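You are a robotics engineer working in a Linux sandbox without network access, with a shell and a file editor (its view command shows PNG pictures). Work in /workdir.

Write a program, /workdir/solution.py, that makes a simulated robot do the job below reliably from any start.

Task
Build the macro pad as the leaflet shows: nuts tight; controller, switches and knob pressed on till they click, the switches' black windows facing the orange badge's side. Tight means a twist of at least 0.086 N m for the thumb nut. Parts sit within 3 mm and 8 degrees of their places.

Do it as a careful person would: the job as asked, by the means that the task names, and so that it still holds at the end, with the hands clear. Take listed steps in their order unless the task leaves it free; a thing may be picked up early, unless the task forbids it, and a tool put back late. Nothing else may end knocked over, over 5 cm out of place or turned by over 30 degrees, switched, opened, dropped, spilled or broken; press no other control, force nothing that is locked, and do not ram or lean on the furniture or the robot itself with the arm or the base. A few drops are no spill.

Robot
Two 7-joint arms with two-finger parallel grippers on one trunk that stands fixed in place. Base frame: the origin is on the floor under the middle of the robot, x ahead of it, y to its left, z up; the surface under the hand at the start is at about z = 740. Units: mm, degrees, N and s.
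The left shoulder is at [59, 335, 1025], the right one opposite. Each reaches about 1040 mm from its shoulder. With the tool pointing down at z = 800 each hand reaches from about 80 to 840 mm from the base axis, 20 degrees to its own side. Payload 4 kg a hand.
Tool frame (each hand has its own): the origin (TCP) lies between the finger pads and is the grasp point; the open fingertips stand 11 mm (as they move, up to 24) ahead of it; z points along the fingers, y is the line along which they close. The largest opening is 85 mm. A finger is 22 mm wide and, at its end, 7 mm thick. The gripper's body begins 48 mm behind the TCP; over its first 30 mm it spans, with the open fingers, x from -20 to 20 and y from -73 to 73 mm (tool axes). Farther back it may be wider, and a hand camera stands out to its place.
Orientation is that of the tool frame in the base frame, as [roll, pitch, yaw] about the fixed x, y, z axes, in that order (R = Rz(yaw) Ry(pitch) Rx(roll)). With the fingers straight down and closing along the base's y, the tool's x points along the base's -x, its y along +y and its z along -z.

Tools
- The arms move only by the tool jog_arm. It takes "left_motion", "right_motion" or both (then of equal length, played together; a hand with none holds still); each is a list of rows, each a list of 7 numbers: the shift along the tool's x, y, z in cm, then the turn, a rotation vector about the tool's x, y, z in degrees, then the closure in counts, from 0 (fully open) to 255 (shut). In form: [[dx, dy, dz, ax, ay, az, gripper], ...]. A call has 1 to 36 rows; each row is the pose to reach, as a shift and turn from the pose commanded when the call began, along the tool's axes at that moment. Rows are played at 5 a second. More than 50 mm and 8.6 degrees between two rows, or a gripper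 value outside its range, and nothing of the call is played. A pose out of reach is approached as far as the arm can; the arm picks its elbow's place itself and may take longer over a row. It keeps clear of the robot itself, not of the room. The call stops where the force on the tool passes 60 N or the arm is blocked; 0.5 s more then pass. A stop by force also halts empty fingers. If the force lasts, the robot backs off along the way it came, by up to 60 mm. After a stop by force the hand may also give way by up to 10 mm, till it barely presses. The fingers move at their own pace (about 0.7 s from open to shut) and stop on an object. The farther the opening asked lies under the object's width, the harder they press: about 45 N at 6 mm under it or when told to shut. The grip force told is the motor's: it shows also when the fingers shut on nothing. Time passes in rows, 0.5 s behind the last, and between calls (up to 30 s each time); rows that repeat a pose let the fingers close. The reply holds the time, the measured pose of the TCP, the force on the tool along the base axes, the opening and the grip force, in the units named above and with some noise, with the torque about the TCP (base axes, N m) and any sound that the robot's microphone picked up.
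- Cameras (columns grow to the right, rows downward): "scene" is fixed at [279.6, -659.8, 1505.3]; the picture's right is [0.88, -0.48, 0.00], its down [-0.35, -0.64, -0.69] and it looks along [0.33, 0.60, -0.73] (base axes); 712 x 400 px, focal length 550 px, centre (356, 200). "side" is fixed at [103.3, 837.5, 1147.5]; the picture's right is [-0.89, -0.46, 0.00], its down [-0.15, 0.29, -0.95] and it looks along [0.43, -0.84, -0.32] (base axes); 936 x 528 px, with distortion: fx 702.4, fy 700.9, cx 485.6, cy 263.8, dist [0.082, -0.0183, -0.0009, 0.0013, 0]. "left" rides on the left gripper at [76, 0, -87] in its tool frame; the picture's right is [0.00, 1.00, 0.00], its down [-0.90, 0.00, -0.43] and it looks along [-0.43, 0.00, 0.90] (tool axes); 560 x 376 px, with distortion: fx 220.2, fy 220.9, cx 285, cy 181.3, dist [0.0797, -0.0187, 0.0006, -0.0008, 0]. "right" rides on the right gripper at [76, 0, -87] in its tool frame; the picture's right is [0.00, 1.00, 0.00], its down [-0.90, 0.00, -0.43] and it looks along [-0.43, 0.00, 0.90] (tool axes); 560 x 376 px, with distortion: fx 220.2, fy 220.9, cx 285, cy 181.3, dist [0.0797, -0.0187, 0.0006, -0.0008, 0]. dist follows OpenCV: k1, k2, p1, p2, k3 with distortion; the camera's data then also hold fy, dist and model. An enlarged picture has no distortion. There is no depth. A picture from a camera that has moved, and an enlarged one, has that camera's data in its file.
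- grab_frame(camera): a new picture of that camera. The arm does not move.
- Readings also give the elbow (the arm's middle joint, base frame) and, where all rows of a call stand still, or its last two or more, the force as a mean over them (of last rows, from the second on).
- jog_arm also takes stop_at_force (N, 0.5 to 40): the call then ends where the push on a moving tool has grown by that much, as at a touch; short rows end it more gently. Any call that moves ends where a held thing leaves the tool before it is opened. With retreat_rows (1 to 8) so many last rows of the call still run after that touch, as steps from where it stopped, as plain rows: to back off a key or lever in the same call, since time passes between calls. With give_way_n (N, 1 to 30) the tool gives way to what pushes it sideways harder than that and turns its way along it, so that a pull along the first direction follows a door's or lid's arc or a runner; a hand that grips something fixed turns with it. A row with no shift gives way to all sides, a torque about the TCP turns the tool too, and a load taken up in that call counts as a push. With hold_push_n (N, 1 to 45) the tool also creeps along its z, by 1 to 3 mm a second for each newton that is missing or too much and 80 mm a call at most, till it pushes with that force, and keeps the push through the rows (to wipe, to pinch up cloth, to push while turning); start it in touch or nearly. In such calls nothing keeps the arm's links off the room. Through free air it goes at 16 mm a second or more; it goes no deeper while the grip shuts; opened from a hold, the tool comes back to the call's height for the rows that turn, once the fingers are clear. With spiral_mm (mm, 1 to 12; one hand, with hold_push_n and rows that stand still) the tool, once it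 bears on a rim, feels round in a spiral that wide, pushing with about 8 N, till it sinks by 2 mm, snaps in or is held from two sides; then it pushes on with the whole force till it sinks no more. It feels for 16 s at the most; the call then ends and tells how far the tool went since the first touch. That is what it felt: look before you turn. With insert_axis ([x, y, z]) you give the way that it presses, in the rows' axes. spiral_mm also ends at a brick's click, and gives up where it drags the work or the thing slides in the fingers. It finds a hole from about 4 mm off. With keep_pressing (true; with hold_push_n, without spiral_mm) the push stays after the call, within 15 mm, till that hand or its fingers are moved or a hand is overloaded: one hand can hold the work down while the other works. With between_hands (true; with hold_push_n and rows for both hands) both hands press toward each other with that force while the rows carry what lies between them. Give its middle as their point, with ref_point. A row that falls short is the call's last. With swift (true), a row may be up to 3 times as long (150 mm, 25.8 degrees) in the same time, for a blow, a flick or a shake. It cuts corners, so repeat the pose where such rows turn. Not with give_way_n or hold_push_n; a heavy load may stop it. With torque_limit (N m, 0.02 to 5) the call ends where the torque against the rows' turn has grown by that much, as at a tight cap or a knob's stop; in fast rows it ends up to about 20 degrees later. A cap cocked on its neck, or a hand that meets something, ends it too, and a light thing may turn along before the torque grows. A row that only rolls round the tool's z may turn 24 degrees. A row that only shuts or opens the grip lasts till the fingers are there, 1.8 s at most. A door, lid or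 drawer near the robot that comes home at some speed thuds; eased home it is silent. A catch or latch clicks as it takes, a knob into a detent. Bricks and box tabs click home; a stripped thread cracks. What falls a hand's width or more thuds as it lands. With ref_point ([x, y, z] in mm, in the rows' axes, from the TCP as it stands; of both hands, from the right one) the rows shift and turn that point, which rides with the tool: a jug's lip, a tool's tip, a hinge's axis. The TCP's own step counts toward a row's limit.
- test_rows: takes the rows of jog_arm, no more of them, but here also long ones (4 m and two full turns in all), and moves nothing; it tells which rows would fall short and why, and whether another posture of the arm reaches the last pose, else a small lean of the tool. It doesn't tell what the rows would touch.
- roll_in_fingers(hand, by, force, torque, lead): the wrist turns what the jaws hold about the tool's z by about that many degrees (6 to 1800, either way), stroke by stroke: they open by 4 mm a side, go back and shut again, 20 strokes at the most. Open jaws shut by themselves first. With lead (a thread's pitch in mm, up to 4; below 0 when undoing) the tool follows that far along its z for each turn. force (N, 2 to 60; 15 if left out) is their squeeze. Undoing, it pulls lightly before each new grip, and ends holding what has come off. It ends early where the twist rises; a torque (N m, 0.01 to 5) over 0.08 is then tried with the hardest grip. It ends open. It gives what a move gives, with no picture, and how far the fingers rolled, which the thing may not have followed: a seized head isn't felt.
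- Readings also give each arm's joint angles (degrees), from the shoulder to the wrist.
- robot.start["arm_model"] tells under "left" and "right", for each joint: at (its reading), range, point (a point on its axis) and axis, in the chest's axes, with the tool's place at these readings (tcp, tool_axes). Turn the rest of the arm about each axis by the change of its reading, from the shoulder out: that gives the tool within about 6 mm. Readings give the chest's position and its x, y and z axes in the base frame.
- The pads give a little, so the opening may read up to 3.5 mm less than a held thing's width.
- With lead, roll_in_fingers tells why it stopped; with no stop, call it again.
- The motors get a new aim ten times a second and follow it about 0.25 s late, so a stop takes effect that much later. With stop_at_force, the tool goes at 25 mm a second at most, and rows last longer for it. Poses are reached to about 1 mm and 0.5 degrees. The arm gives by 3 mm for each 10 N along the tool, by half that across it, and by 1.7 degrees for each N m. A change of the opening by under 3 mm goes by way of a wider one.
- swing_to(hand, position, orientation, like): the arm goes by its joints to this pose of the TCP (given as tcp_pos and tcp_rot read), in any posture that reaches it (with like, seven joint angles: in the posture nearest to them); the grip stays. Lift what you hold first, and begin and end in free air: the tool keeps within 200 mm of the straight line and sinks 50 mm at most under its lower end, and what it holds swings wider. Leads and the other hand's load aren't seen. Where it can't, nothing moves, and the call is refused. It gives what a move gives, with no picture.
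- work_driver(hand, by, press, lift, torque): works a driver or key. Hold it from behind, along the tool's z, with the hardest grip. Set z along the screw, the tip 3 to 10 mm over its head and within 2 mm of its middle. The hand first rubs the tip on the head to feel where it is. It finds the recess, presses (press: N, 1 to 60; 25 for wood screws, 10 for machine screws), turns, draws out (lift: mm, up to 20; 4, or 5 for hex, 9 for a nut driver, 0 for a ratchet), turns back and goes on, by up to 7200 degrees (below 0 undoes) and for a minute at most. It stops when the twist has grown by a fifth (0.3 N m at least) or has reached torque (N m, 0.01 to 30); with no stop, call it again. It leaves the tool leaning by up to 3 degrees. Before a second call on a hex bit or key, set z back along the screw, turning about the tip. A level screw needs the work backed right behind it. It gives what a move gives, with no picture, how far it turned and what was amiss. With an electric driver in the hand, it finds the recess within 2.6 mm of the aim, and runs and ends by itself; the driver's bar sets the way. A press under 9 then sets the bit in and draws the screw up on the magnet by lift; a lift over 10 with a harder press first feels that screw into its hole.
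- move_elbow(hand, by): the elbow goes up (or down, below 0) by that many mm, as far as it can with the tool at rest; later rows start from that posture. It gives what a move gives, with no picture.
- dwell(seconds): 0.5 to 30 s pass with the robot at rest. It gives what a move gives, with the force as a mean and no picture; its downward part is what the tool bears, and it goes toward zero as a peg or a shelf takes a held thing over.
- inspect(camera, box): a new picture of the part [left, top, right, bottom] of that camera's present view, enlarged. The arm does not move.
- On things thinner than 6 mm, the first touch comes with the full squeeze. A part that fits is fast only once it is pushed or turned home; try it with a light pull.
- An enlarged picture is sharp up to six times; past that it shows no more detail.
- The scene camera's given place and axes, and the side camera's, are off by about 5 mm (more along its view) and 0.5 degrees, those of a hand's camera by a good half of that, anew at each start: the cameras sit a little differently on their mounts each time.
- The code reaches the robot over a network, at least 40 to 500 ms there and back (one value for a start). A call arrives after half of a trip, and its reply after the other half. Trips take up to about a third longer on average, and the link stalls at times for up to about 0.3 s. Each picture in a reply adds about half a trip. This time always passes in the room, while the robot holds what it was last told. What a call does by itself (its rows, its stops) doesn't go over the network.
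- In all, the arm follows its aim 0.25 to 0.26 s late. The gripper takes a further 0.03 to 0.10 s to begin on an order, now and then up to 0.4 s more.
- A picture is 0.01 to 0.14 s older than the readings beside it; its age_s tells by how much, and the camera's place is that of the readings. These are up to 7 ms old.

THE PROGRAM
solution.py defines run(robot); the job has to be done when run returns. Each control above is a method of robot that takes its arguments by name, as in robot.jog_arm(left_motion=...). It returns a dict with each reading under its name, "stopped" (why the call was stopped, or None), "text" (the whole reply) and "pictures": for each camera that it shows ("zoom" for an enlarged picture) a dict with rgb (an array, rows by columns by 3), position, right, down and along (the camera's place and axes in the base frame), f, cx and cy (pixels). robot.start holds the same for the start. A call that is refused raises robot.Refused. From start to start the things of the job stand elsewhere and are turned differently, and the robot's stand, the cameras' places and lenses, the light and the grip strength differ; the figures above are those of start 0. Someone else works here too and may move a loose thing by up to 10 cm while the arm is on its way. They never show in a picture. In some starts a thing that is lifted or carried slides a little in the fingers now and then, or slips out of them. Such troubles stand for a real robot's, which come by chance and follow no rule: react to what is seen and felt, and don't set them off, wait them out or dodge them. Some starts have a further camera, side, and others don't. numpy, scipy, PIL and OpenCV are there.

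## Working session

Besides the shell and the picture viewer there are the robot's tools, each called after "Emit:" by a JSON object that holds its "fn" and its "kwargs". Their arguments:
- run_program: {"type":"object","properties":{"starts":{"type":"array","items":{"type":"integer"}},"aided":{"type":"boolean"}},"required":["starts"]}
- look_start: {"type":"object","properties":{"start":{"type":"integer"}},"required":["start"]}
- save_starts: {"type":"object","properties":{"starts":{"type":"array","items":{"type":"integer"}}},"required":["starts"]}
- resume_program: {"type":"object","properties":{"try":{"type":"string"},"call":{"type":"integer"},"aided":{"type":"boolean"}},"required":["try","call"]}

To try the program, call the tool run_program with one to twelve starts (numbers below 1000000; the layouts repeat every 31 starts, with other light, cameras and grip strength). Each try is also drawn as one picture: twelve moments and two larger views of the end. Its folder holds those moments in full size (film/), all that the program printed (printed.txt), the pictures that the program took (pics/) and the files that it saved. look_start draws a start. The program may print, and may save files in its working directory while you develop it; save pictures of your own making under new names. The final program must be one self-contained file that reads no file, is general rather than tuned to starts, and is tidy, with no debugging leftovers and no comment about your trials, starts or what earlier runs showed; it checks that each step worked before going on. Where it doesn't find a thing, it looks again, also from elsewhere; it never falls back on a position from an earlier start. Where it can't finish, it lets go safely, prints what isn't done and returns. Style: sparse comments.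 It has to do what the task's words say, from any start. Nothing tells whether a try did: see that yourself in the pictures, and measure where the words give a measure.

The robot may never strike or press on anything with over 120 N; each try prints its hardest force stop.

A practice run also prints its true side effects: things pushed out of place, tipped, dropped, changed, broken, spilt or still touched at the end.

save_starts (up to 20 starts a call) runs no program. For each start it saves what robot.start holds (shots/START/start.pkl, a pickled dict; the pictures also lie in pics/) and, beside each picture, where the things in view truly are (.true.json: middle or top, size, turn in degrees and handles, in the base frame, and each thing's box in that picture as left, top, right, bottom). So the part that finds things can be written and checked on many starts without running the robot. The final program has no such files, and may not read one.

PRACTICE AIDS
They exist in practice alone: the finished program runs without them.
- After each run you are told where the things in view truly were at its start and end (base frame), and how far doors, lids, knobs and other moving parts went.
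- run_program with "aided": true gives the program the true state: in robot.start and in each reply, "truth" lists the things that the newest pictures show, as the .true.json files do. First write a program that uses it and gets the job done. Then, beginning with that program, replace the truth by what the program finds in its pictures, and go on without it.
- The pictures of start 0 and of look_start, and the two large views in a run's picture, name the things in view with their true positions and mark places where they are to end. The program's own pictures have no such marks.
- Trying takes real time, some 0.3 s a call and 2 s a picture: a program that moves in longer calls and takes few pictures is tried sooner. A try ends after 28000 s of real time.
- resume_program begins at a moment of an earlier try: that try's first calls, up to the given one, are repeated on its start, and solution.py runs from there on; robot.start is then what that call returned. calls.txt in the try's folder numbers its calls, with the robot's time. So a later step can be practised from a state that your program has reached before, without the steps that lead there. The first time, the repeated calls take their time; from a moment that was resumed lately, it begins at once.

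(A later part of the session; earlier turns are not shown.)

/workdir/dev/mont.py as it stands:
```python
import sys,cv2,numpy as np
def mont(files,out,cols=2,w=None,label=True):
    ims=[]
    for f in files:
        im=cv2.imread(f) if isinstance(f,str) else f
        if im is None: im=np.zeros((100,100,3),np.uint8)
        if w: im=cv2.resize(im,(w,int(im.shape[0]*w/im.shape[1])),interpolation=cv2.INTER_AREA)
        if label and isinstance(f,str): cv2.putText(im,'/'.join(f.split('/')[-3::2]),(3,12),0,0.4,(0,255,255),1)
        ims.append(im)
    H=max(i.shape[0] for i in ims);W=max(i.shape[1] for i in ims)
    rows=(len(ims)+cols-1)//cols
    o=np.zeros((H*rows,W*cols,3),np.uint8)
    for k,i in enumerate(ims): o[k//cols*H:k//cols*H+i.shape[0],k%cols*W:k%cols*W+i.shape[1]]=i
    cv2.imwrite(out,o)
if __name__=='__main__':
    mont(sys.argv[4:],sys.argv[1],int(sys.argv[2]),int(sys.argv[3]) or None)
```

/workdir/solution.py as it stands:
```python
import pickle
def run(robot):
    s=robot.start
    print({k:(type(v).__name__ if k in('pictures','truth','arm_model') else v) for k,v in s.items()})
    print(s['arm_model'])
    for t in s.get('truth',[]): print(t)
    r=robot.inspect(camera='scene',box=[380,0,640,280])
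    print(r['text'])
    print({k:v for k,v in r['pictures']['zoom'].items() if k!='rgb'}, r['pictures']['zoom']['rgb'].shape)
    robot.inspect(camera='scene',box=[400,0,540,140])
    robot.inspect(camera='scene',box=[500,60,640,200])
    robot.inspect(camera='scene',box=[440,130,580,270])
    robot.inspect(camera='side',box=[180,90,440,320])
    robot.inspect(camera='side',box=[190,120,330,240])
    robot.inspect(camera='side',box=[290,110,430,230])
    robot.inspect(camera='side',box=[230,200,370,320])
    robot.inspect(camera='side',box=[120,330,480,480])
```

View /workdir/dev/m1.png

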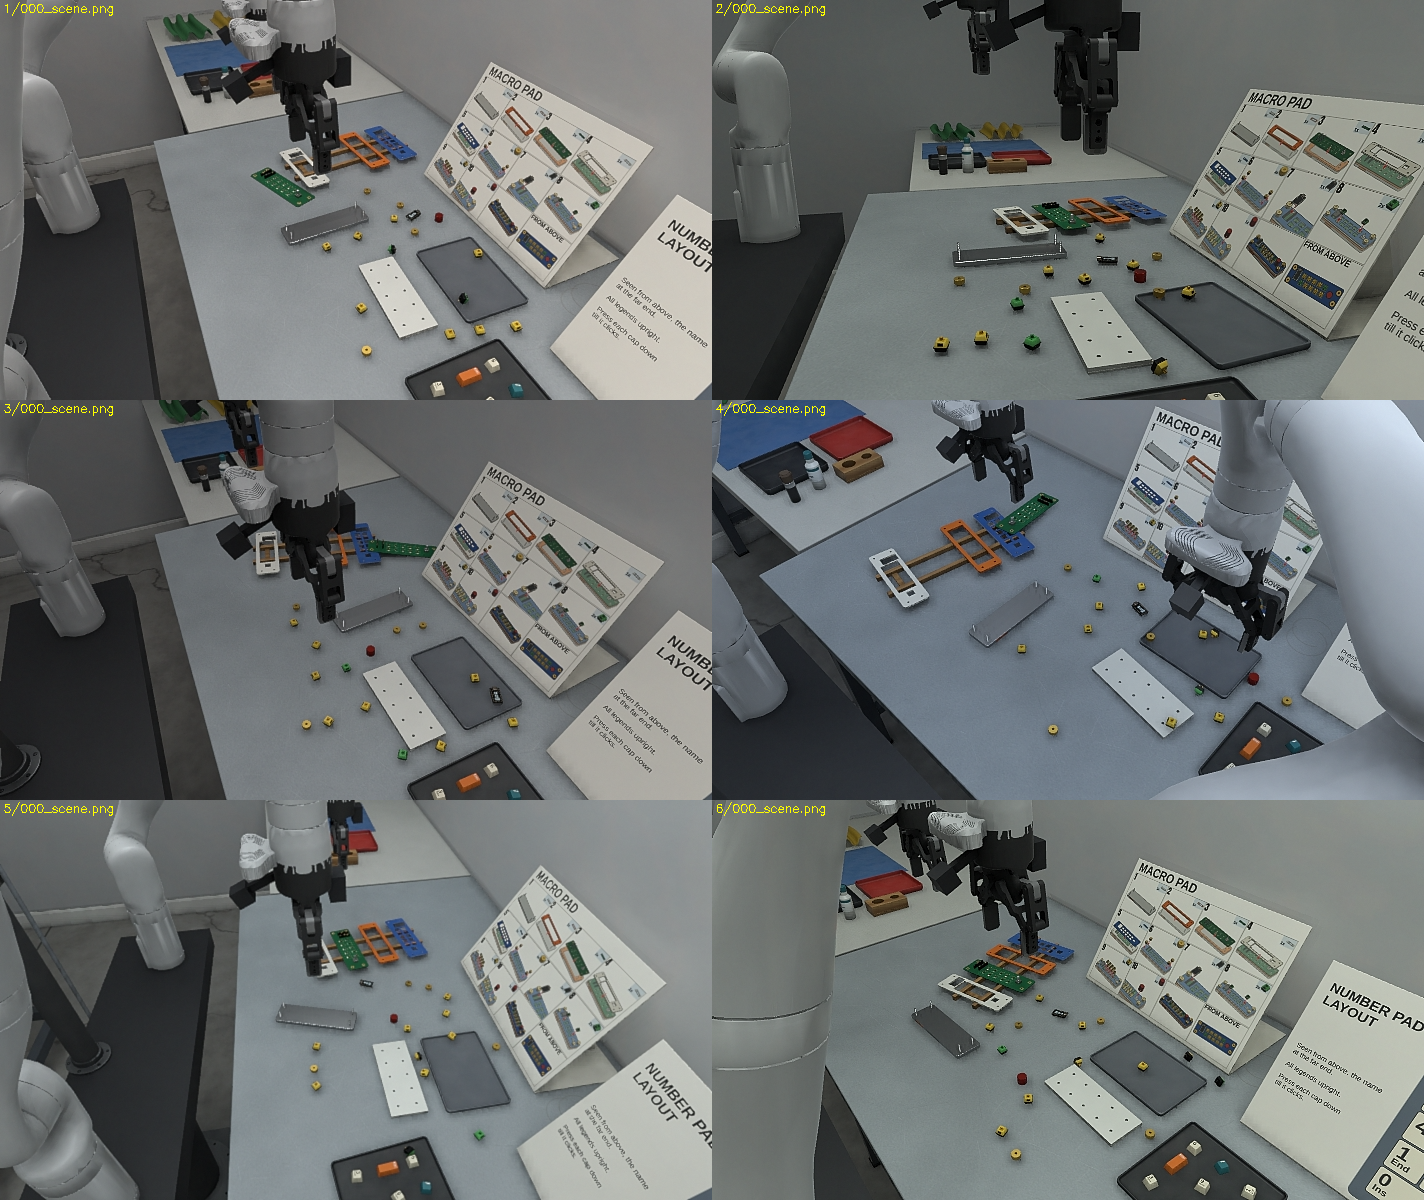

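View /workdir/dev/m2.png

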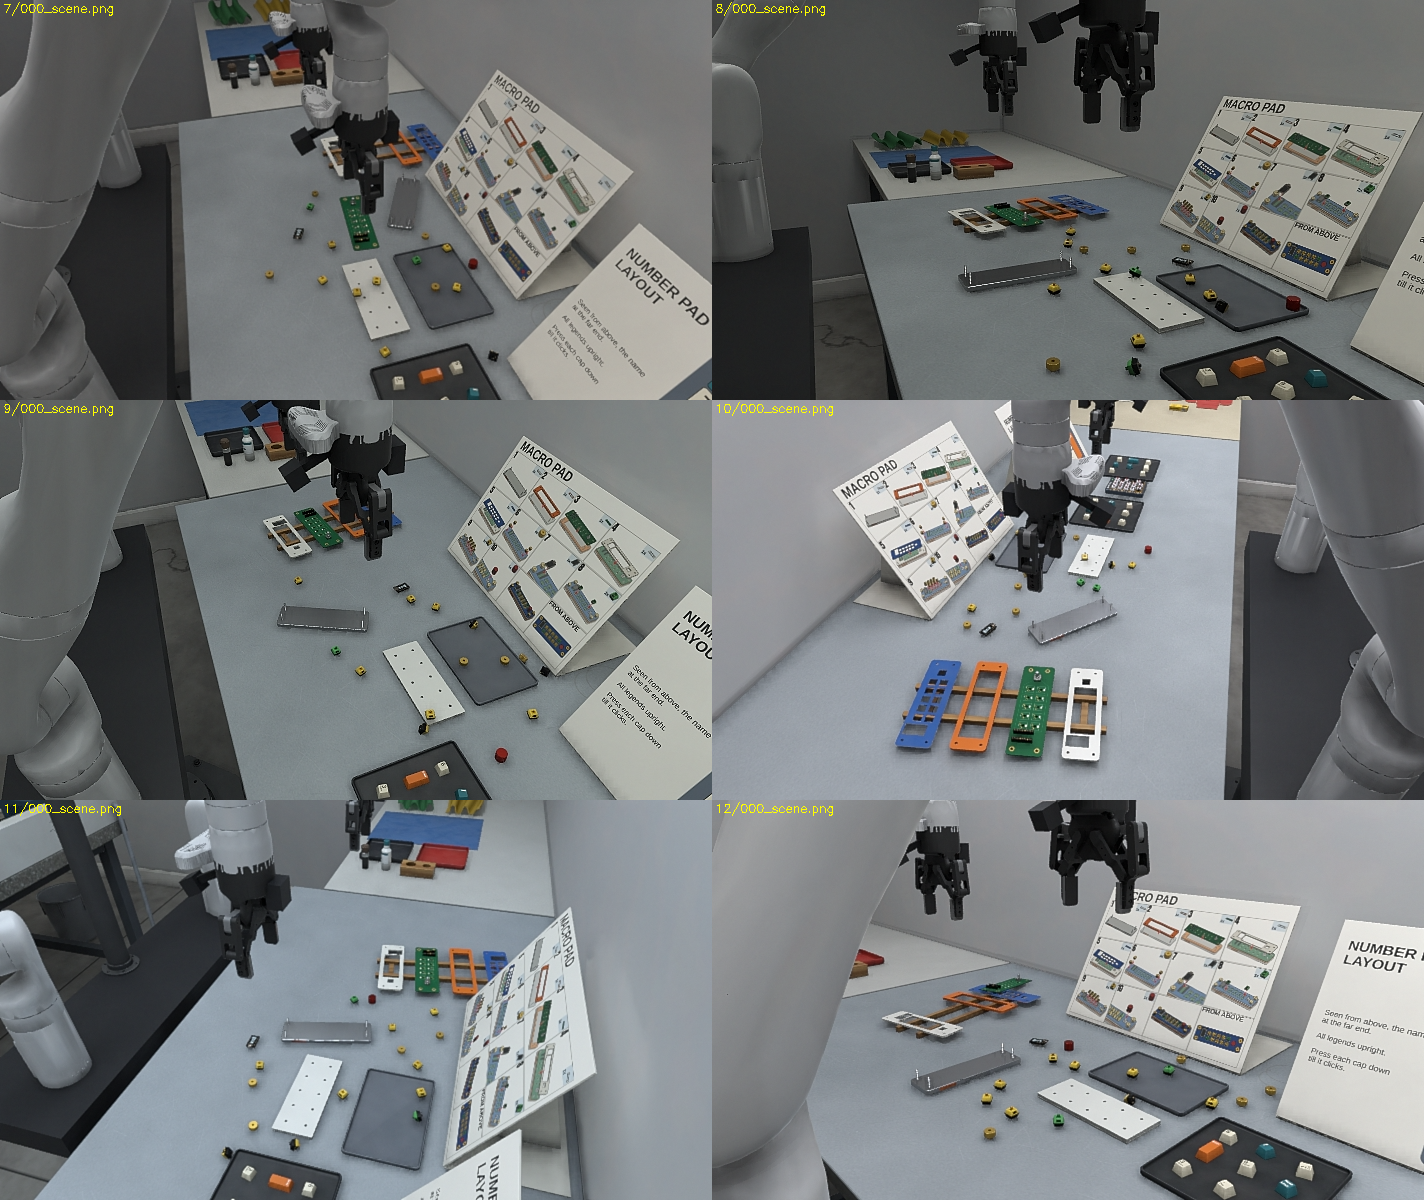

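```bash
cd /workdir; cat > dev/base.py <<'E'
import math, time, pickle
import numpy as np, cv2
from scipy.spatial.transform import Rotation as Rot

def rot(rpy): return Rot.from_euler('xyz', rpy, degrees=True).as_matrix()
def rv(v): return Rot.from_rotvec(np.asarray(v, float), degrees=True).as_matrix()
def down(yaw, pitch=0.0):
    """Tool pointing down; yaw = heading of the tool's -x."""
    return rv([0, 0, yaw]) @ np.diag([-1., 1., -1.]) @ rv([0, pitch, 0])
CAM_P = np.array([76., 0, -87])
def unit(v): return np.asarray(v, float) / np.linalg.norm(v)
def project(c, P):
    d = np.asarray(P, float) - c['position']
    z = d @ c['along']; x = d @ c['right'] / z; y = d @ c['down'] / z
    if c.get('dist') is not None:
        k1, k2, p1, p2, k3 = c['dist']; r = x * x + y * y; g = 1 + r * (k1 + r * (k2 + r * k3))
        x, y = x * g + 2 * p1 * x * y + p2 * (r + 2 * x * x), y * g + p1 * (r + 2 * y * y) + 2 * p2 * x * y
    return np.stack([c['cx'] + c['f'] * x, c['cy'] + c.get('fy', c['f']) * y], -1)
def ray(c, uv):
    uv = np.asarray(uv, float)
    x0 = (uv[..., 0] - c['cx']) / c['f']; y0 = (uv[..., 1] - c['cy']) / c.get('fy', c['f']); x, y = x0, y0
    if c.get('dist') is not None:
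        k1, k2, p1, p2, k3 = c['dist']
        for _ in range(12):
            r = x * x + y * y; g = 1 + r * (k1 + r * (k2 + r * k3))
            x, y = (x0 - 2 * p1 * x * y - p2 * (r + 2 * x * x)) / g, (y0 - p1 * (r + 2 * y * y) - 2 * p2 * x * y) / g
    return x[..., None] * c['right'] + y[..., None] * c['down'] + c['along']
def on_plane(c, uv, z):
    d = ray(c, uv); return c['position'] + d * ((z - c['position'][2]) / d[..., 2])[..., None]

class Bot:
    def __init__(s, robot):
        s.robot = robot; s.r = robot.start; s.g = {'left': 0, 'right': 0}; s.n=0
        for h in s.g:
            if s.r[h+'_grip_force']>5: s.g[h]=255
            else: s.g[h]=counts(s.r[h+'_opening'])
    def pose(s, h): return np.array(s.r[h + '_tcp_pos'], float), rot(s.r[h + '_tcp_rot'])
    def rows(s, h, p, R, g=None, step=45., turn=8., hold=0):
        p0, R0 = s.pose(h)
        d = R0.T @ (np.asarray(p, float) - p0); a = Rot.from_matrix(R0.T @ R).as_rotvec(degrees=True)
        n = max(1, math.ceil(np.linalg.norm(d) / step), math.ceil(np.linalg.norm(a) / turn))
        if g is not None: s.g[h] = g
        return [[*(d * min(k, n) / n / 10), *(a * min(k, n) / n), s.g[h]] for k in range(1, n + 1 + hold)]
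    def jog(s,h,rows,**kw):
        s.r = s.robot.jog_arm(**{h + '_motion': [[float(x) for x in r] for r in rows]}, **kw); s.g[h]=rows[-1][6]; return s.r
    def go(s, h, p, R, g=None, step=45., turn=8., hold=0, **kw):
        while True:
            rows = s.rows(h, p, R, g, step, turn, hold)
            s.jog(h,rows[:36],**kw)
            if len(rows) <= 36 or s.r['stopped']: return s.r
    def call(s,name,**kw):
        s.r=getattr(s.robot,name)(**kw); return s.r
    def zoom(s, cam, box):
        return s.robot.inspect(camera=cam, box=[int(b) for b in box])['pictures']['zoom']
    def frame(s,cam): return s.robot.grab_frame(camera=cam)['pictures'][cam]
    def show(s,h,tag=''):
        r=s.r; print(tag,'t',r['time'],'p',r[h+'_tcp_pos'],'r',r[h+'_tcp_rot'],'F',r[h+'_ft_force'],'T',r[h+'_ft_torque'],'o',r[h+'_opening'],'g',r[h+'_grip_force'],'STOP' if r['stopped'] else '',r['stopped'] or '', extra(r))
def extra(r):
    return ' | '.join(l for l in r['text'].split('\n') if not l.startswith(('time:','left_','right_','chest')))
def counts(w): return float(np.clip((85-w)/85*255,0,255))
E
cat > dev/mk.sh <<'E'
#!/bin/bash
cd /workdir; cat "$@" > solution.py
E
chmod +x dev/mk.sh
python3 - <<'E'
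import sys; sys.path.insert(0,'/workdir/dev')
from base import *
st=pickle.load(open('/workdir/shots/0/start.pkl','rb'))
c=st['pictures']['scene'];d=st['pictures']['side']
print(st.keys())
print(on_plane(c,[[517,268],[393,132]],741.))
def tri(a,u,b,v):
    A=np.zeros((3,3));B=np.zeros(3)
    for c,w in((a,u),(b,v)):
        r=unit(ray(c,w));M=np.eye(3)-np.outer(r,r);A+=M;B+=M@c['position']
    return np.linalg.solve(A,B)
print(tri(c,[461,0],d,[183,126]),tri(c,[633,121],d,[368,101]))
E
```

```text
dict_keys(['stopped', 'text', 'time', 'left_tcp_pos', 'left_tcp_rot', 'left_ft_force', 'left_ft_torque', 'left_opening', 'left_grip_force', 'left_joint angles', 'left_elbow', 'right_tcp_pos', 'right_tcp_rot', 'right_ft_force', 'right_ft_torque', 'right_opening', 'right_grip_force', 'right_joint angles', 'right_elbow', 'chest position', 'chest axes', 'pictures', 'arm_model'])
[[ 789.66090109 -295.90567545  741.        ]
 [ 790.11678247  116.84694313  741.        ]]
[ 938.70545447  132.84564098 1003.53986692] [ 936.28254023 -293.60209859 1003.63611463]
```

```bash
cd /workdir; cat > dev/e1.py <<'E'
def run(robot):
    b=Bot(robot); h='right'
    R=down(0,-35)
    print(R)
    if R[0,2]<0: R=down(0,35)
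    cam=np.array([630,-85,1040.])
    b.go(h,cam-R@CAM_P,R); b.show(h); print(b.r['text']); print(b.r['pictures'].keys())
    c=b.frame(h)
    O=np.array([937,125,1003.]);U=np.array([0,-420,0.]);V=np.array([-147,0,-262.])
    for j in range(3):
        for i in range(4):
            P=np.array([O+U*(i+a)/4+V*(0.1+0.88*(j+bb)/3) for a in(0,1) for bb in (0,1)])
            uv=project(c,P)
            b.zoom(h,[*uv.min(0),*uv.max(0)])
E
dev/mk.sh dev/base.py dev/e1.py
```

```text
(no output)
```

Emit:
{"fn": "run_program", "kwargs": {"starts": [0]}}

```text
start 0: the program ran to its end; ended at 10 s after 14 calls; force stops 0; side effects: none; picture: runs/003_start0/film.png
truly, at the start (base frame, mm): steel base middle [543.0, 10.0, 754.0], turned -90.0 degrees; bottom frame middle [635.0, 303.0, 754.0], turned -78.0 degrees; pad circuit board middle [552.0, 285.0, 762.0], turned -78.0 degrees; spacer frame middle [469.0, 267.0, 754.0], turned -78.0 degrees; switch plate middle [718.0, 320.0, 753.0], turned -78.0 degrees; thumb nut middle [451.0, 21.0, 745.0], turned 120.0 degrees; thumb nut middle [390.0, -246.0, 745.0], turned 106.0 degrees; thumb nut middle [669.0, -313.0, 750.0], turned -146.0 degrees; thumb nut middle [344.0, -45.0, 745.0], turned 126.0 degrees; plug-in controller middle [626.0, -178.0, 750.0], turned 85.0 degrees; pad switch middle [630.0, -39.0, 747.0], turned -107.0 degrees; pad switch middle [640.0, 101.0, 747.0], turned -43.0 degrees; pad switch middle [706.0, -302.0, 751.0], turned 165.0 degrees; pad switch middle [537.0, -279.0, 755.0], turned 64.0 degrees; pad switch middle [476.0, -29.0, 747.0], turned 90.0 degrees; pad switch middle [670.0, -357.0, 747.0], turned 162.0 degrees
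truly, at the end (base frame, mm): steel base middle [543.0, 10.0, 754.0], turned -90.0 degrees; bottom frame middle [635.0, 303.0, 754.0], turned -78.0 degrees; pad circuit board middle [552.0, 285.0, 762.0], turned -78.0 degrees; spacer frame middle [469.0, 267.0, 754.0], turned -78.0 degrees; switch plate middle [718.0, 320.0, 753.0], turned -78.0 degrees; thumb nut middle [451.0, 21.0, 745.0], turned 120.0 degrees; thumb nut middle [390.0, -246.0, 745.0], turned 106.0 degrees; thumb nut middle [669.0, -313.0, 750.0], turned -146.0 degrees; thumb nut middle [344.0, -45.0, 745.0], turned 126.0 degrees; plug-in controller middle [626.0, -178.0, 750.0], turned 85.0 degrees; pad switch middle [630.0, -39.0, 747.0], turned -107.0 degrees; pad switch middle [640.0, 101.0, 747.0], turned -43.0 degrees; pad switch middle [706.0, -302.0, 751.0], turned 165.0 degrees; pad switch middle [537.0, -279.0, 755.0], turned 64.0 degrees; pad switch middle [476.0, -29.0, 747.0], turned 90.0 degrees; pad switch middle [670.0, -357.0, 747.0], turned 162.0 degrees
[[-0.81915204  0.          0.57357644]
 [ 0.          1.          0.        ]
 [-0.57357644  0.         -0.81915204]]
 t 2.2 p [740.1, -83.4, 1010.3] r [-179.9, 34.8, 179.8] F [0.4, 0.1, 0.3] T [0.04, 0.01, 0.01] o 85.3 g 0.0   right joints allow a turn about the tool's z of: [360.0, -50.0]
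time: 2.2
left_tcp_pos: [511.9, 182.2, 980.0]
left_tcp_rot: [180.0, 0.0, 180.0]
left_ft_force: [0.9, -0.5, -0.8]
left_ft_torque: [0.01, -0.01, 0.03]
left_opening: 85.0
left_grip_force: 0.1
left_joint angles: [-7.2, 31.6, -41.0, 84.5, 21.2, 71.8, 143.8]
left_elbow: [275.6, 362.9, 1386.1]
right_tcp_pos: [740.1, -83.4, 1010.3]
right_tcp_rot: [-179.9, 34.8, 179.8]
right_ft_force: [0.4, 0.1, 0.3]
right_ft_torque: [0.04, 0.01, 0.01]
right_opening: 85.3
right_grip_force: 0.0
right_joint angles: [6.3, 44.5, -41.7, 67.5, 58.1, 55.8, 122.5]
right_elbow: [352.0, -306.3, 1326.4]
right joints allow a turn about the tool's z of: [360.0, -50.0]
chest position: [0.0, 0.2, 1024.6]
chest axes: [[1.0, 0.0, -0.0001], [0.0, 1.0, 0.0], [0.0001, 0.0, 1.0]]
dict_keys([])
```

```bash
cd /workdir; ls runs/003_start0/pics | grep png | tr '\n' ' '; python3 - <<'E'
import cv2,glob,sys
sys.path.insert(0,'dev')
from mont import mont
fs=sorted(glob.glob('runs/003_start0/pics/*zoom.png'))
ims=[cv2.imread(f)[::-1,::-1].copy() for f in fs]
mont(ims[:6],'dev/m1.png',3);mont(ims[6:],'dev/m2.png',3)
E
```

```text
000_left.png 000_right.png 000_scene.png 000_side.png 002_right.png 003_zoom.png 004_zoom.png 005_zoom.png 006_zoom.png 008_zoom.png 009_zoom.png 010_zoom.png 011_zoom.png 012_zoom.png 013_zoom.png 014_zoom.png 015_zoom.png 
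```

View /workdir/dev/m1.png

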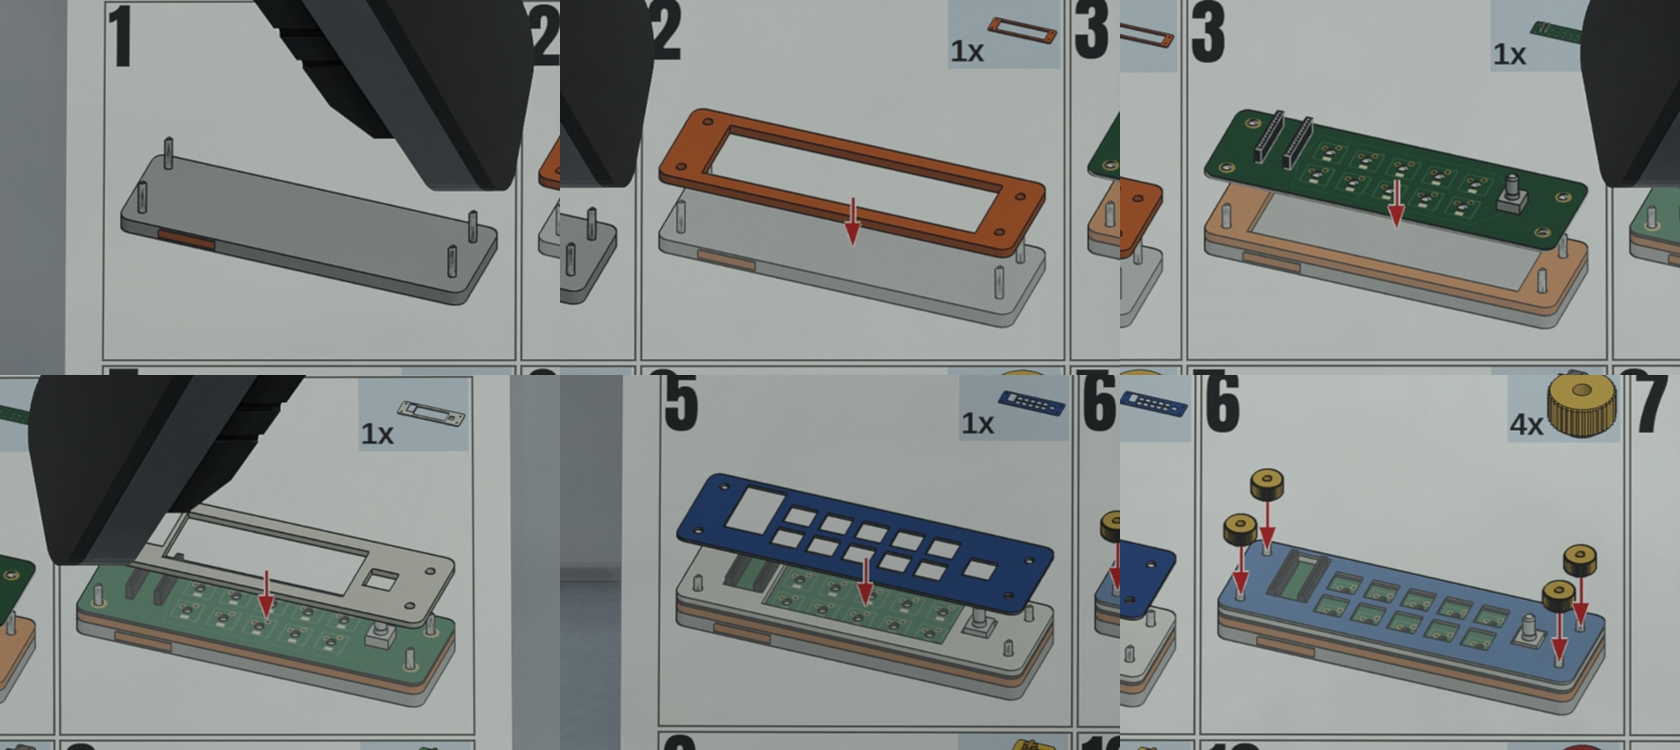

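View /workdir/dev/m2.png

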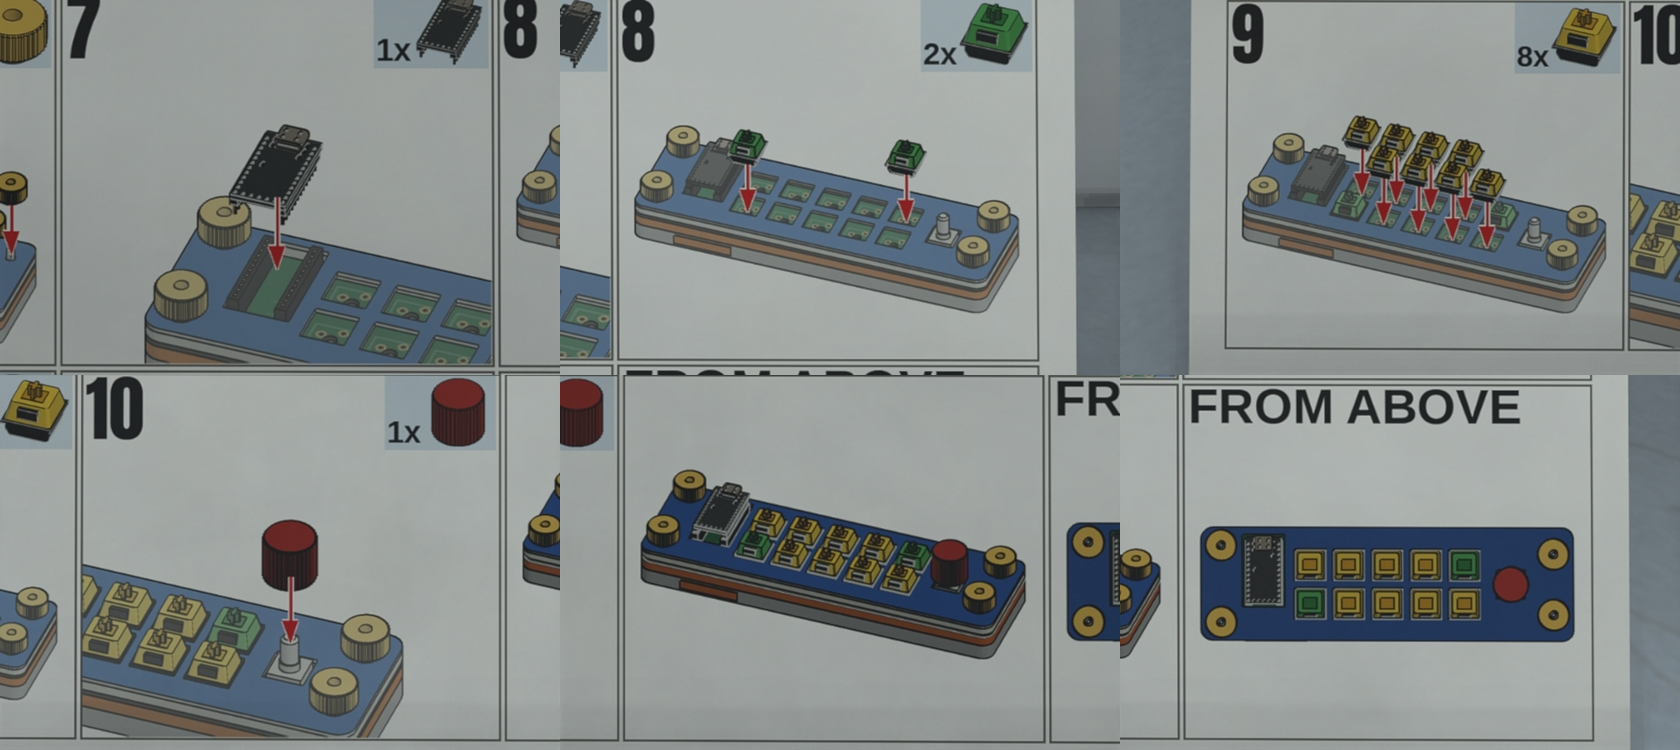

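```bash
cd /workdir; cat >> dev/base.py <<'E'
SHOTS=[]
def keep(b,h,c,tag=''):
    p,R=b.pose(h); c=dict(c); c['tcp']=p; c['R']=R; c['tag']=tag; c['hand']=h; c['opening']=b.r[h+'_opening']; SHOTS.append(c); return c
def dump(): pickle.dump(SHOTS,open('shots.pkl','wb'))
CAM_R=np.array([[0,1,0],[-.9022,0,-.4313],[-.4313,0,.9022]])
def nominal(p,R):
    return dict(position=p+R@CAM_P,right=R@CAM_R[0],down=R@CAM_R[1],along=R@CAM_R[2],f=220.2,fy=220.9,cx=285.,cy=181.3,dist=[0.0797, -0.0187, 0.0006, -0.0008, 0])
def shot(b,h,P=None,k=6,tag=''):
    if P is None: r=b.call('grab_frame',camera=h); return keep(b,h,r['pictures'][h],tag)
    uv=project(nominal(*b.pose(h)),P); s=np.array([280,188])/k
    uv=np.clip(uv,s,np.array([560,376])-s)
    r=b.robot.inspect(camera=h,box=[int(round(x)) for x in (*(uv-s),*(uv+s))])
    if h+'_tcp_pos' in r: b.r=r
    return keep(b,h,r['pictures']['zoom'],tag)
E
cat > dev/e1.py <<'E'
def run(robot):
    b=Bot(robot); h='right'
    b.go('left',[500,400,1000],down(0))
    T=np.array([560,-200,745.])
    for yaw,pitch,off,z in [(0,0,60,900),(0,25,40,880),(0,-20,20,860),(70,0,60,880),(140,0,60,880),(-45,0,60,880)]:
        R=down(yaw,pitch)
        b.go(h,T*[1,1,0]+[0,0,z]-R[:,0]*off*[1,1,0]+R[:,2]*[1,1,0]*-(z-745),R,hold=1); b.show(h)
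        shot(b,h,tag='cal'); shot(b,h,T,2,tag='calz')
    for name,P in [('sw',[476,-29,747.]),('nut',[451,21,745.]),('ctl',[626,-178,750.]),('swt',[537,-279,755.])]:
        P=np.array(P)
        for yaw,dx,z in [(0,76,60),(0,0,25),(90,-10,25)]:
            R=down(yaw)
            b.go(h,P-R[:,0]*dx+[0,0,z+20],R,hold=1); shot(b,h,P,6,tag=name)
    dump()
E
dev/mk.sh dev/base.py dev/e1.py
```

```text
(no output)
```

Emit:
{"fn": "run_program", "kwargs": {"starts": [0]}}

```text
start 0: the program crashed; ended at 5 s after 3 calls; force stops 0; side effects: none; picture: runs/004_start0/film.png
truly, at the start (base frame, mm): steel base middle [543.0, 10.0, 754.0], turned -90.0 degrees; bottom frame middle [635.0, 303.0, 754.0], turned -78.0 degrees; pad circuit board middle [552.0, 285.0, 762.0], turned -78.0 degrees; spacer frame middle [469.0, 267.0, 754.0], turned -78.0 degrees; switch plate middle [718.0, 320.0, 753.0], turned -78.0 degrees; thumb nut middle [451.0, 21.0, 745.0], turned 120.0 degrees; thumb nut middle [390.0, -246.0, 745.0], turned 106.0 degrees; thumb nut middle [669.0, -313.0, 750.0], turned -146.0 degrees; thumb nut middle [344.0, -45.0, 745.0], turned 126.0 degrees; plug-in controller middle [626.0, -178.0, 750.0], turned 85.0 degrees; pad switch middle [630.0, -39.0, 747.0], turned -107.0 degrees; pad switch middle [640.0, 101.0, 747.0], turned -43.0 degrees; pad switch middle [706.0, -302.0, 751.0], turned 165.0 degrees; pad switch middle [537.0, -279.0, 755.0], turned 64.0 degrees; pad switch middle [476.0, -29.0, 747.0], turned 90.0 degrees; pad switch middle [670.0, -357.0, 747.0], turned 162.0 degrees
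truly, at the end (base frame, mm): steel base middle [543.0, 10.0, 754.0], turned -90.0 degrees; bottom frame middle [635.0, 303.0, 754.0], turned -78.0 degrees; pad circuit board middle [552.0, 285.0, 762.0], turned -78.0 degrees; spacer frame middle [469.0, 267.0, 754.0], turned -78.0 degrees; switch plate middle [718.0, 320.0, 753.0], turned -78.0 degrees; thumb nut middle [451.0, 21.0, 745.0], turned 120.0 degrees; thumb nut middle [390.0, -246.0, 745.0], turned 106.0 degrees; thumb nut middle [669.0, -313.0, 750.0], turned -146.0 degrees; thumb nut middle [344.0, -45.0, 745.0], turned 126.0 degrees; plug-in controller middle [626.0, -178.0, 750.0], turned 85.0 degrees; pad switch middle [630.0, -39.0, 747.0], turned -107.0 degrees; pad switch middle [640.0, 101.0, 747.0], turned -43.0 degrees; pad switch middle [706.0, -302.0, 751.0], turned 165.0 degrees; pad switch middle [537.0, -279.0, 755.0], turned 64.0 degrees; pad switch middle [476.0, -29.0, 747.0], turned 90.0 degrees; pad switch middle [670.0, -357.0, 747.0], turned 162.0 degrees
 t 4.5 p [618.3, -200.0, 899.3] r [-180.0, -0.1, 180.0] F [0.4, 0.3, 0.3] T [0.0, 0.0, 0.0] o 85.3 g 0.1   right joints allow a turn about the tool's z of: [360.0, -40.0]
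Traceback (most recent call last):
  File "solution.py", line 82, in run
    shot(b,h,tag='cal'); shot(b,h,T,2,tag='calz')
    ~~~~^^^^^^^^^^^^^^^
  File "solution.py", line 69, in shot
    if P is None: r=b.call('grab_frame',camera=h); return keep(b,h,r['pictures'][h],tag)
                                                          ~~~~^^^^^^^^^^^^^^^^^^^^^^^^^^
  File "solution.py", line 63, in keep
    p,R=b.pose(h); c=dict(c); c['tcp']=p; c['R']=R; c['tag']=tag; c['hand']=h; c['opening']=b.r[h+'_opening']; SHOTS.append(c); return c
        ~~~~~~^^^
  File "solution.py", line 37, in pose
    def pose(s, h): return np.array(s.r[h + '_tcp_pos'], float), rot(s.r[h + '_tcp_rot'])
                                    ~~~^^^^^^^^^^^^^^^^
KeyError: 'right_tcp_pos'
```

```bash
cd /workdir; ls runs/004*; python3 - <<'E'
import cv2,glob,sys,pickle
sys.path.insert(0,'dev')
from mont import mont
S=pickle.load(open(glob.glob('runs/004*/shots.pkl')[0],'rb'))
mont([s['rgb'][...,::-1] for s in S[:12:2]],'dev/m1.png',3);mont([s['rgb'][...,::-1] for s in S[12:]],'dev/m2.png',3)
for s in S[:8]: print(s['R'].T@(s['position']-s['tcp']), s['R'].T@s['along'],s['R'].T@s['right'],s['f'],s['cx'],s['cy'])
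E
```

```text
calls.txt
film
film.png
pics
printed.txt
solution.pyTraceback (most recent call last):
  File "<stdin>", line 4, in <module>
IndexError: list index out of range
```

View /workdir/dev/m2.png

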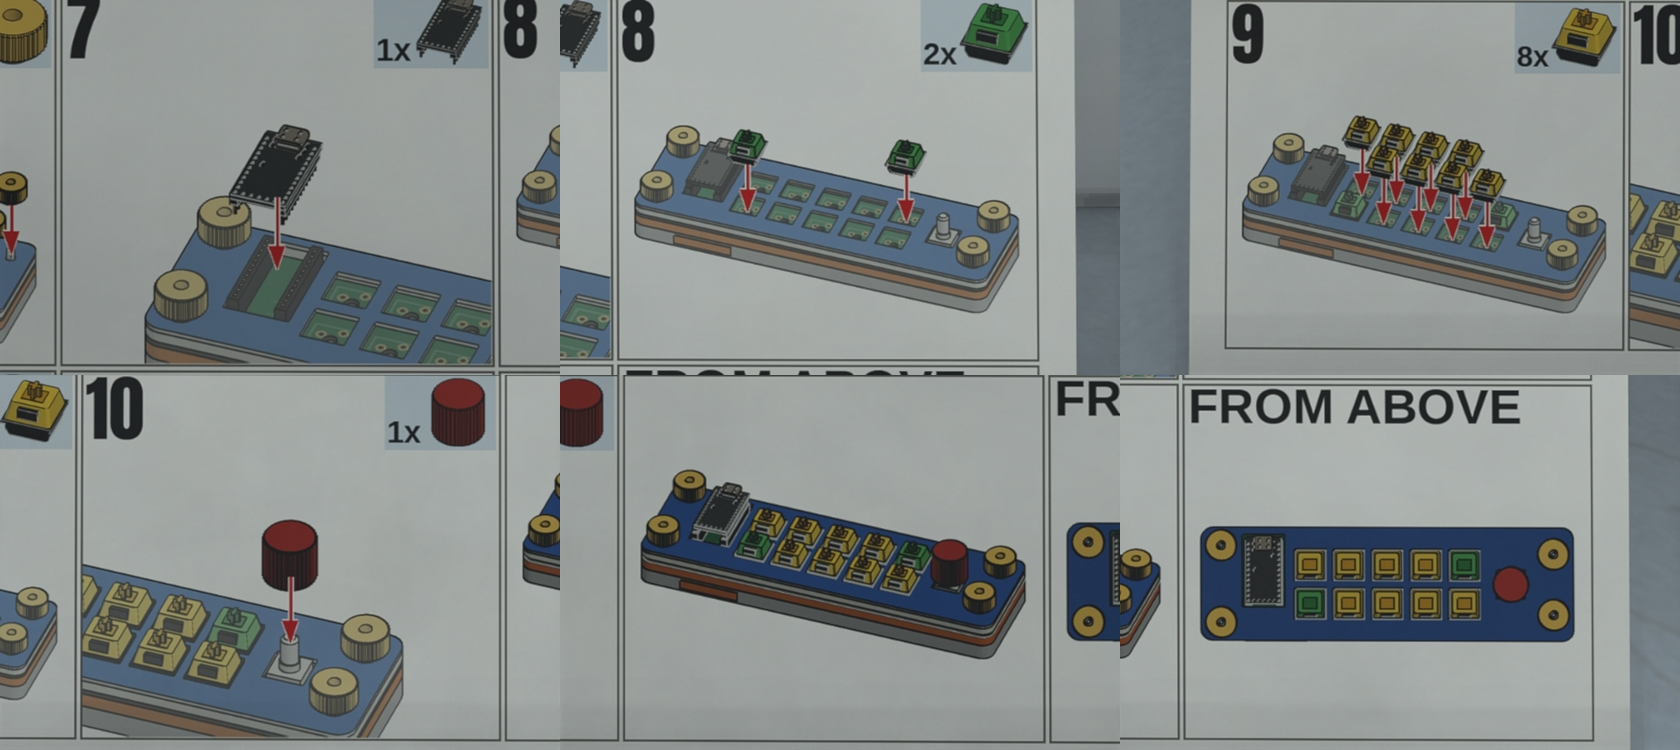

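```bash
cd /workdir; sed -i "s/if P is None: r=b.call('grab_frame',camera=h); return keep(b,h,r\['pictures'\]\[h\],tag)/if P is None: return keep(b,h,b.frame(h),tag)/" dev/base.py
sed -i 's/(70,0,60,880),(140,0,60,880),(-45,0,60,880)/(-70,0,60,880),(-140,0,60,880),(-70,20,60,880)/; s/(90,-10,25)/(-90,-10,25)/' dev/e1.py; dev/mk.sh dev/base.py dev/e1.py
```

```text
(no output)
```

Emit:
{"fn": "run_program", "kwargs": {"starts": [0]}}

```text
start 0: the program ran to its end; ended at 68 s after 43 calls; force stops 0; side effects: none; picture: runs/005_start0/film.png
truly, at the start (base frame, mm): steel base middle [543.0, 10.0, 754.0], turned -90.0 degrees; bottom frame middle [635.0, 303.0, 754.0], turned -78.0 degrees; pad circuit board middle [552.0, 285.0, 762.0], turned -78.0 degrees; spacer frame middle [469.0, 267.0, 754.0], turned -78.0 degrees; switch plate middle [718.0, 320.0, 753.0], turned -78.0 degrees; thumb nut middle [451.0, 21.0, 745.0], turned 120.0 degrees; thumb nut middle [390.0, -246.0, 745.0], turned 106.0 degrees; thumb nut middle [669.0, -313.0, 750.0], turned -146.0 degrees; thumb nut middle [344.0, -45.0, 745.0], turned 126.0 degrees; plug-in controller middle [626.0, -178.0, 750.0], turned 85.0 degrees; pad switch middle [630.0, -39.0, 747.0], turned -107.0 degrees; pad switch middle [640.0, 101.0, 747.0], turned -43.0 degrees; pad switch middle [706.0, -302.0, 751.0], turned 165.0 degrees; pad switch middle [537.0, -279.0, 755.0], turned 64.0 degrees; pad switch middle [476.0, -29.0, 747.0], turned 90.0 degrees; pad switch middle [670.0, -357.0, 747.0], turned 162.0 degrees
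truly, at the end (base frame, mm): steel base middle [543.0, 10.0, 754.0], turned -90.0 degrees; bottom frame middle [635.0, 303.0, 754.0], turned -78.0 degrees; pad circuit board middle [552.0, 285.0, 762.0], turned -78.0 degrees; spacer frame middle [469.0, 267.0, 754.0], turned -78.0 degrees; switch plate middle [718.0, 320.0, 753.0], turned -78.0 degrees; thumb nut middle [451.0, 21.0, 745.0], turned 120.0 degrees; thumb nut middle [390.0, -246.0, 745.0], turned 106.0 degrees; thumb nut middle [669.0, -313.0, 750.0], turned -146.0 degrees; thumb nut middle [344.0, -45.0, 745.0], turned 126.0 degrees; plug-in controller middle [626.0, -178.0, 750.0], turned 85.0 degrees; pad switch middle [630.0, -39.0, 747.0], turned -107.0 degrees; pad switch middle [640.0, 101.0, 747.0], turned -43.0 degrees; pad switch middle [706.0, -302.0, 751.0], turned 165.0 degrees; pad switch middle [537.0, -279.0, 755.0], turned 64.0 degrees; pad switch middle [476.0, -29.0, 747.0], turned 90.0 degrees; pad switch middle [670.0, -357.0, 747.0], turned 162.0 degrees
 t 4.4 p [617.8, -200.0, 899.3] r [-180.0, -0.1, 180.0] F [0.2, -0.2, 0.3] T [0.02, 0.01, 0.02] o 85.3 g 0.0   right joints allow a turn about the tool's z of: [360.0, -40.0]
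 t 7.8 p [651.1, -199.4, 883.1] r [-180.0, -21.7, 179.9] F [-0.5, -0.1, -0.9] T [0.03, 0.01, 0.0] o 85.3 g 0.2   right hand out of reach, approached as far as the arm can: row 4 (row 4: joint 6 at its end (1 is at the shoulder); short by 5.0 mm and 3.0 degrees) | right joints allow a turn about the tool's z of: [340.0, -10.0]
 t 12.0 p [538.7, -200.5, 859.7] r [-179.9, 20.1, -179.8] F [0.0, 0.5, 0.2] T [0.0, -0.03, 0.01] o 85.3 g 0.0   right joints allow a turn about the tool's z of: [360.0, -80.0]
 t 16.4 p [581.9, -256.2, 880.5] r [-179.9, -0.2, 109.7] F [0.0, 0.1, -0.2] T [0.01, 0.02, 0.01] o 85.3 g 0.1   right joints allow a turn about the tool's z of: [320.0, -120.0]
 t 20.6 p [512.7, -239.9, 879.7] r [-179.9, -0.2, 40.2] F [-0.1, 0.3, 0.2] T [0.02, 0.0, 0.0] o 85.3 g 0.0   right joints allow a turn about the tool's z of: [260.0, -200.0]
 t 24.9 p [596.0, -296.2, 879.9] r [179.9, -20.0, 110.1] F [-0.4, 0.3, 0.0] T [-0.01, 0.03, -0.01] o 85.3 g 0.0   right joints allow a turn about the tool's z of: [320.0, -100.0]
```

```bash
cd /workdir; ls runs/005*; rm dev/m2.png; python3 - <<'E'
import cv2,glob,sys,pickle
sys.path.insert(0,'dev')
from mont import mont
S=pickle.load(open(glob.glob('runs/005*/shots.pkl')[0],'rb'))
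mont([s['rgb'][...,::-1] for s in S[:12:2]],'dev/m1.png',3);mont([s['rgb'][...,::-1] for s in S[12:]],'dev/m2.png',3)
for s in S[:8]: print(s['R'].T@(s['position']-s['tcp']), s['R'].T@s['along'],s['R'].T@s['right'],s['f'],s['cx'],s['cy'])
E
```

```text
calls.txt
film
film.png
pics
printed.txt
shots.pkl
solution.py
[ 75.95137905   0.2        -86.66757191] [-0.43267415 -0.0015      0.90154621] [-2.90069371e-03  1.00000000e+00  3.94937939e-04] 220.2 285.0 181.3
[ 75.95172812   0.3        -86.8675716 ] [-0.43297398 -0.0013      0.90144569] [-2.70034495e-03  1.00000000e+00  1.95287309e-04] 452.7 279.6 357.3
[ 75.98263446   0.33262972 -86.53842279] [-4.31428002e-01 -5.82538335e-04  9.02111196e-01] [-1.49947697e-03  1.00000406e+00 -1.66205289e-04] 220.2 285.0 181.3
[ 76.01960913   0.33262972 -86.63133604] [-4.31520590e-01 -3.82364107e-04  9.02074350e-01] [-1.42552762e-03  1.00000406e+00 -3.52031803e-04] 453.2 281.3 312.5
[ 75.72349132   0.50108566 -86.38542571] [-0.43128677 -0.0018214   0.90227382] [-2.09601011e-03  9.99999163e-01  9.38445817e-04] 220.2 285.0 181.3
[ 75.75785729   0.50124957 -86.29151643] [-0.43093598 -0.0019202   0.90235859] [-0.00215555  0.99999904  0.00106672] 449.4 277.6 262.7
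[ 76.617611     0.30027542 -86.73373922] [-0.43037421  0.00102923  0.90260279] [-3.23010140e-04  1.00002152e+00 -1.34649306e-03] 220.2 285.0 181.3
[ 76.61796007   0.30010089 -86.83373846] [-0.43047534  0.00131167  0.90260195] [-1.94456208e-04  9.99960735e-01 -1.54593976e-03] 452.7 283.3 359.1
```

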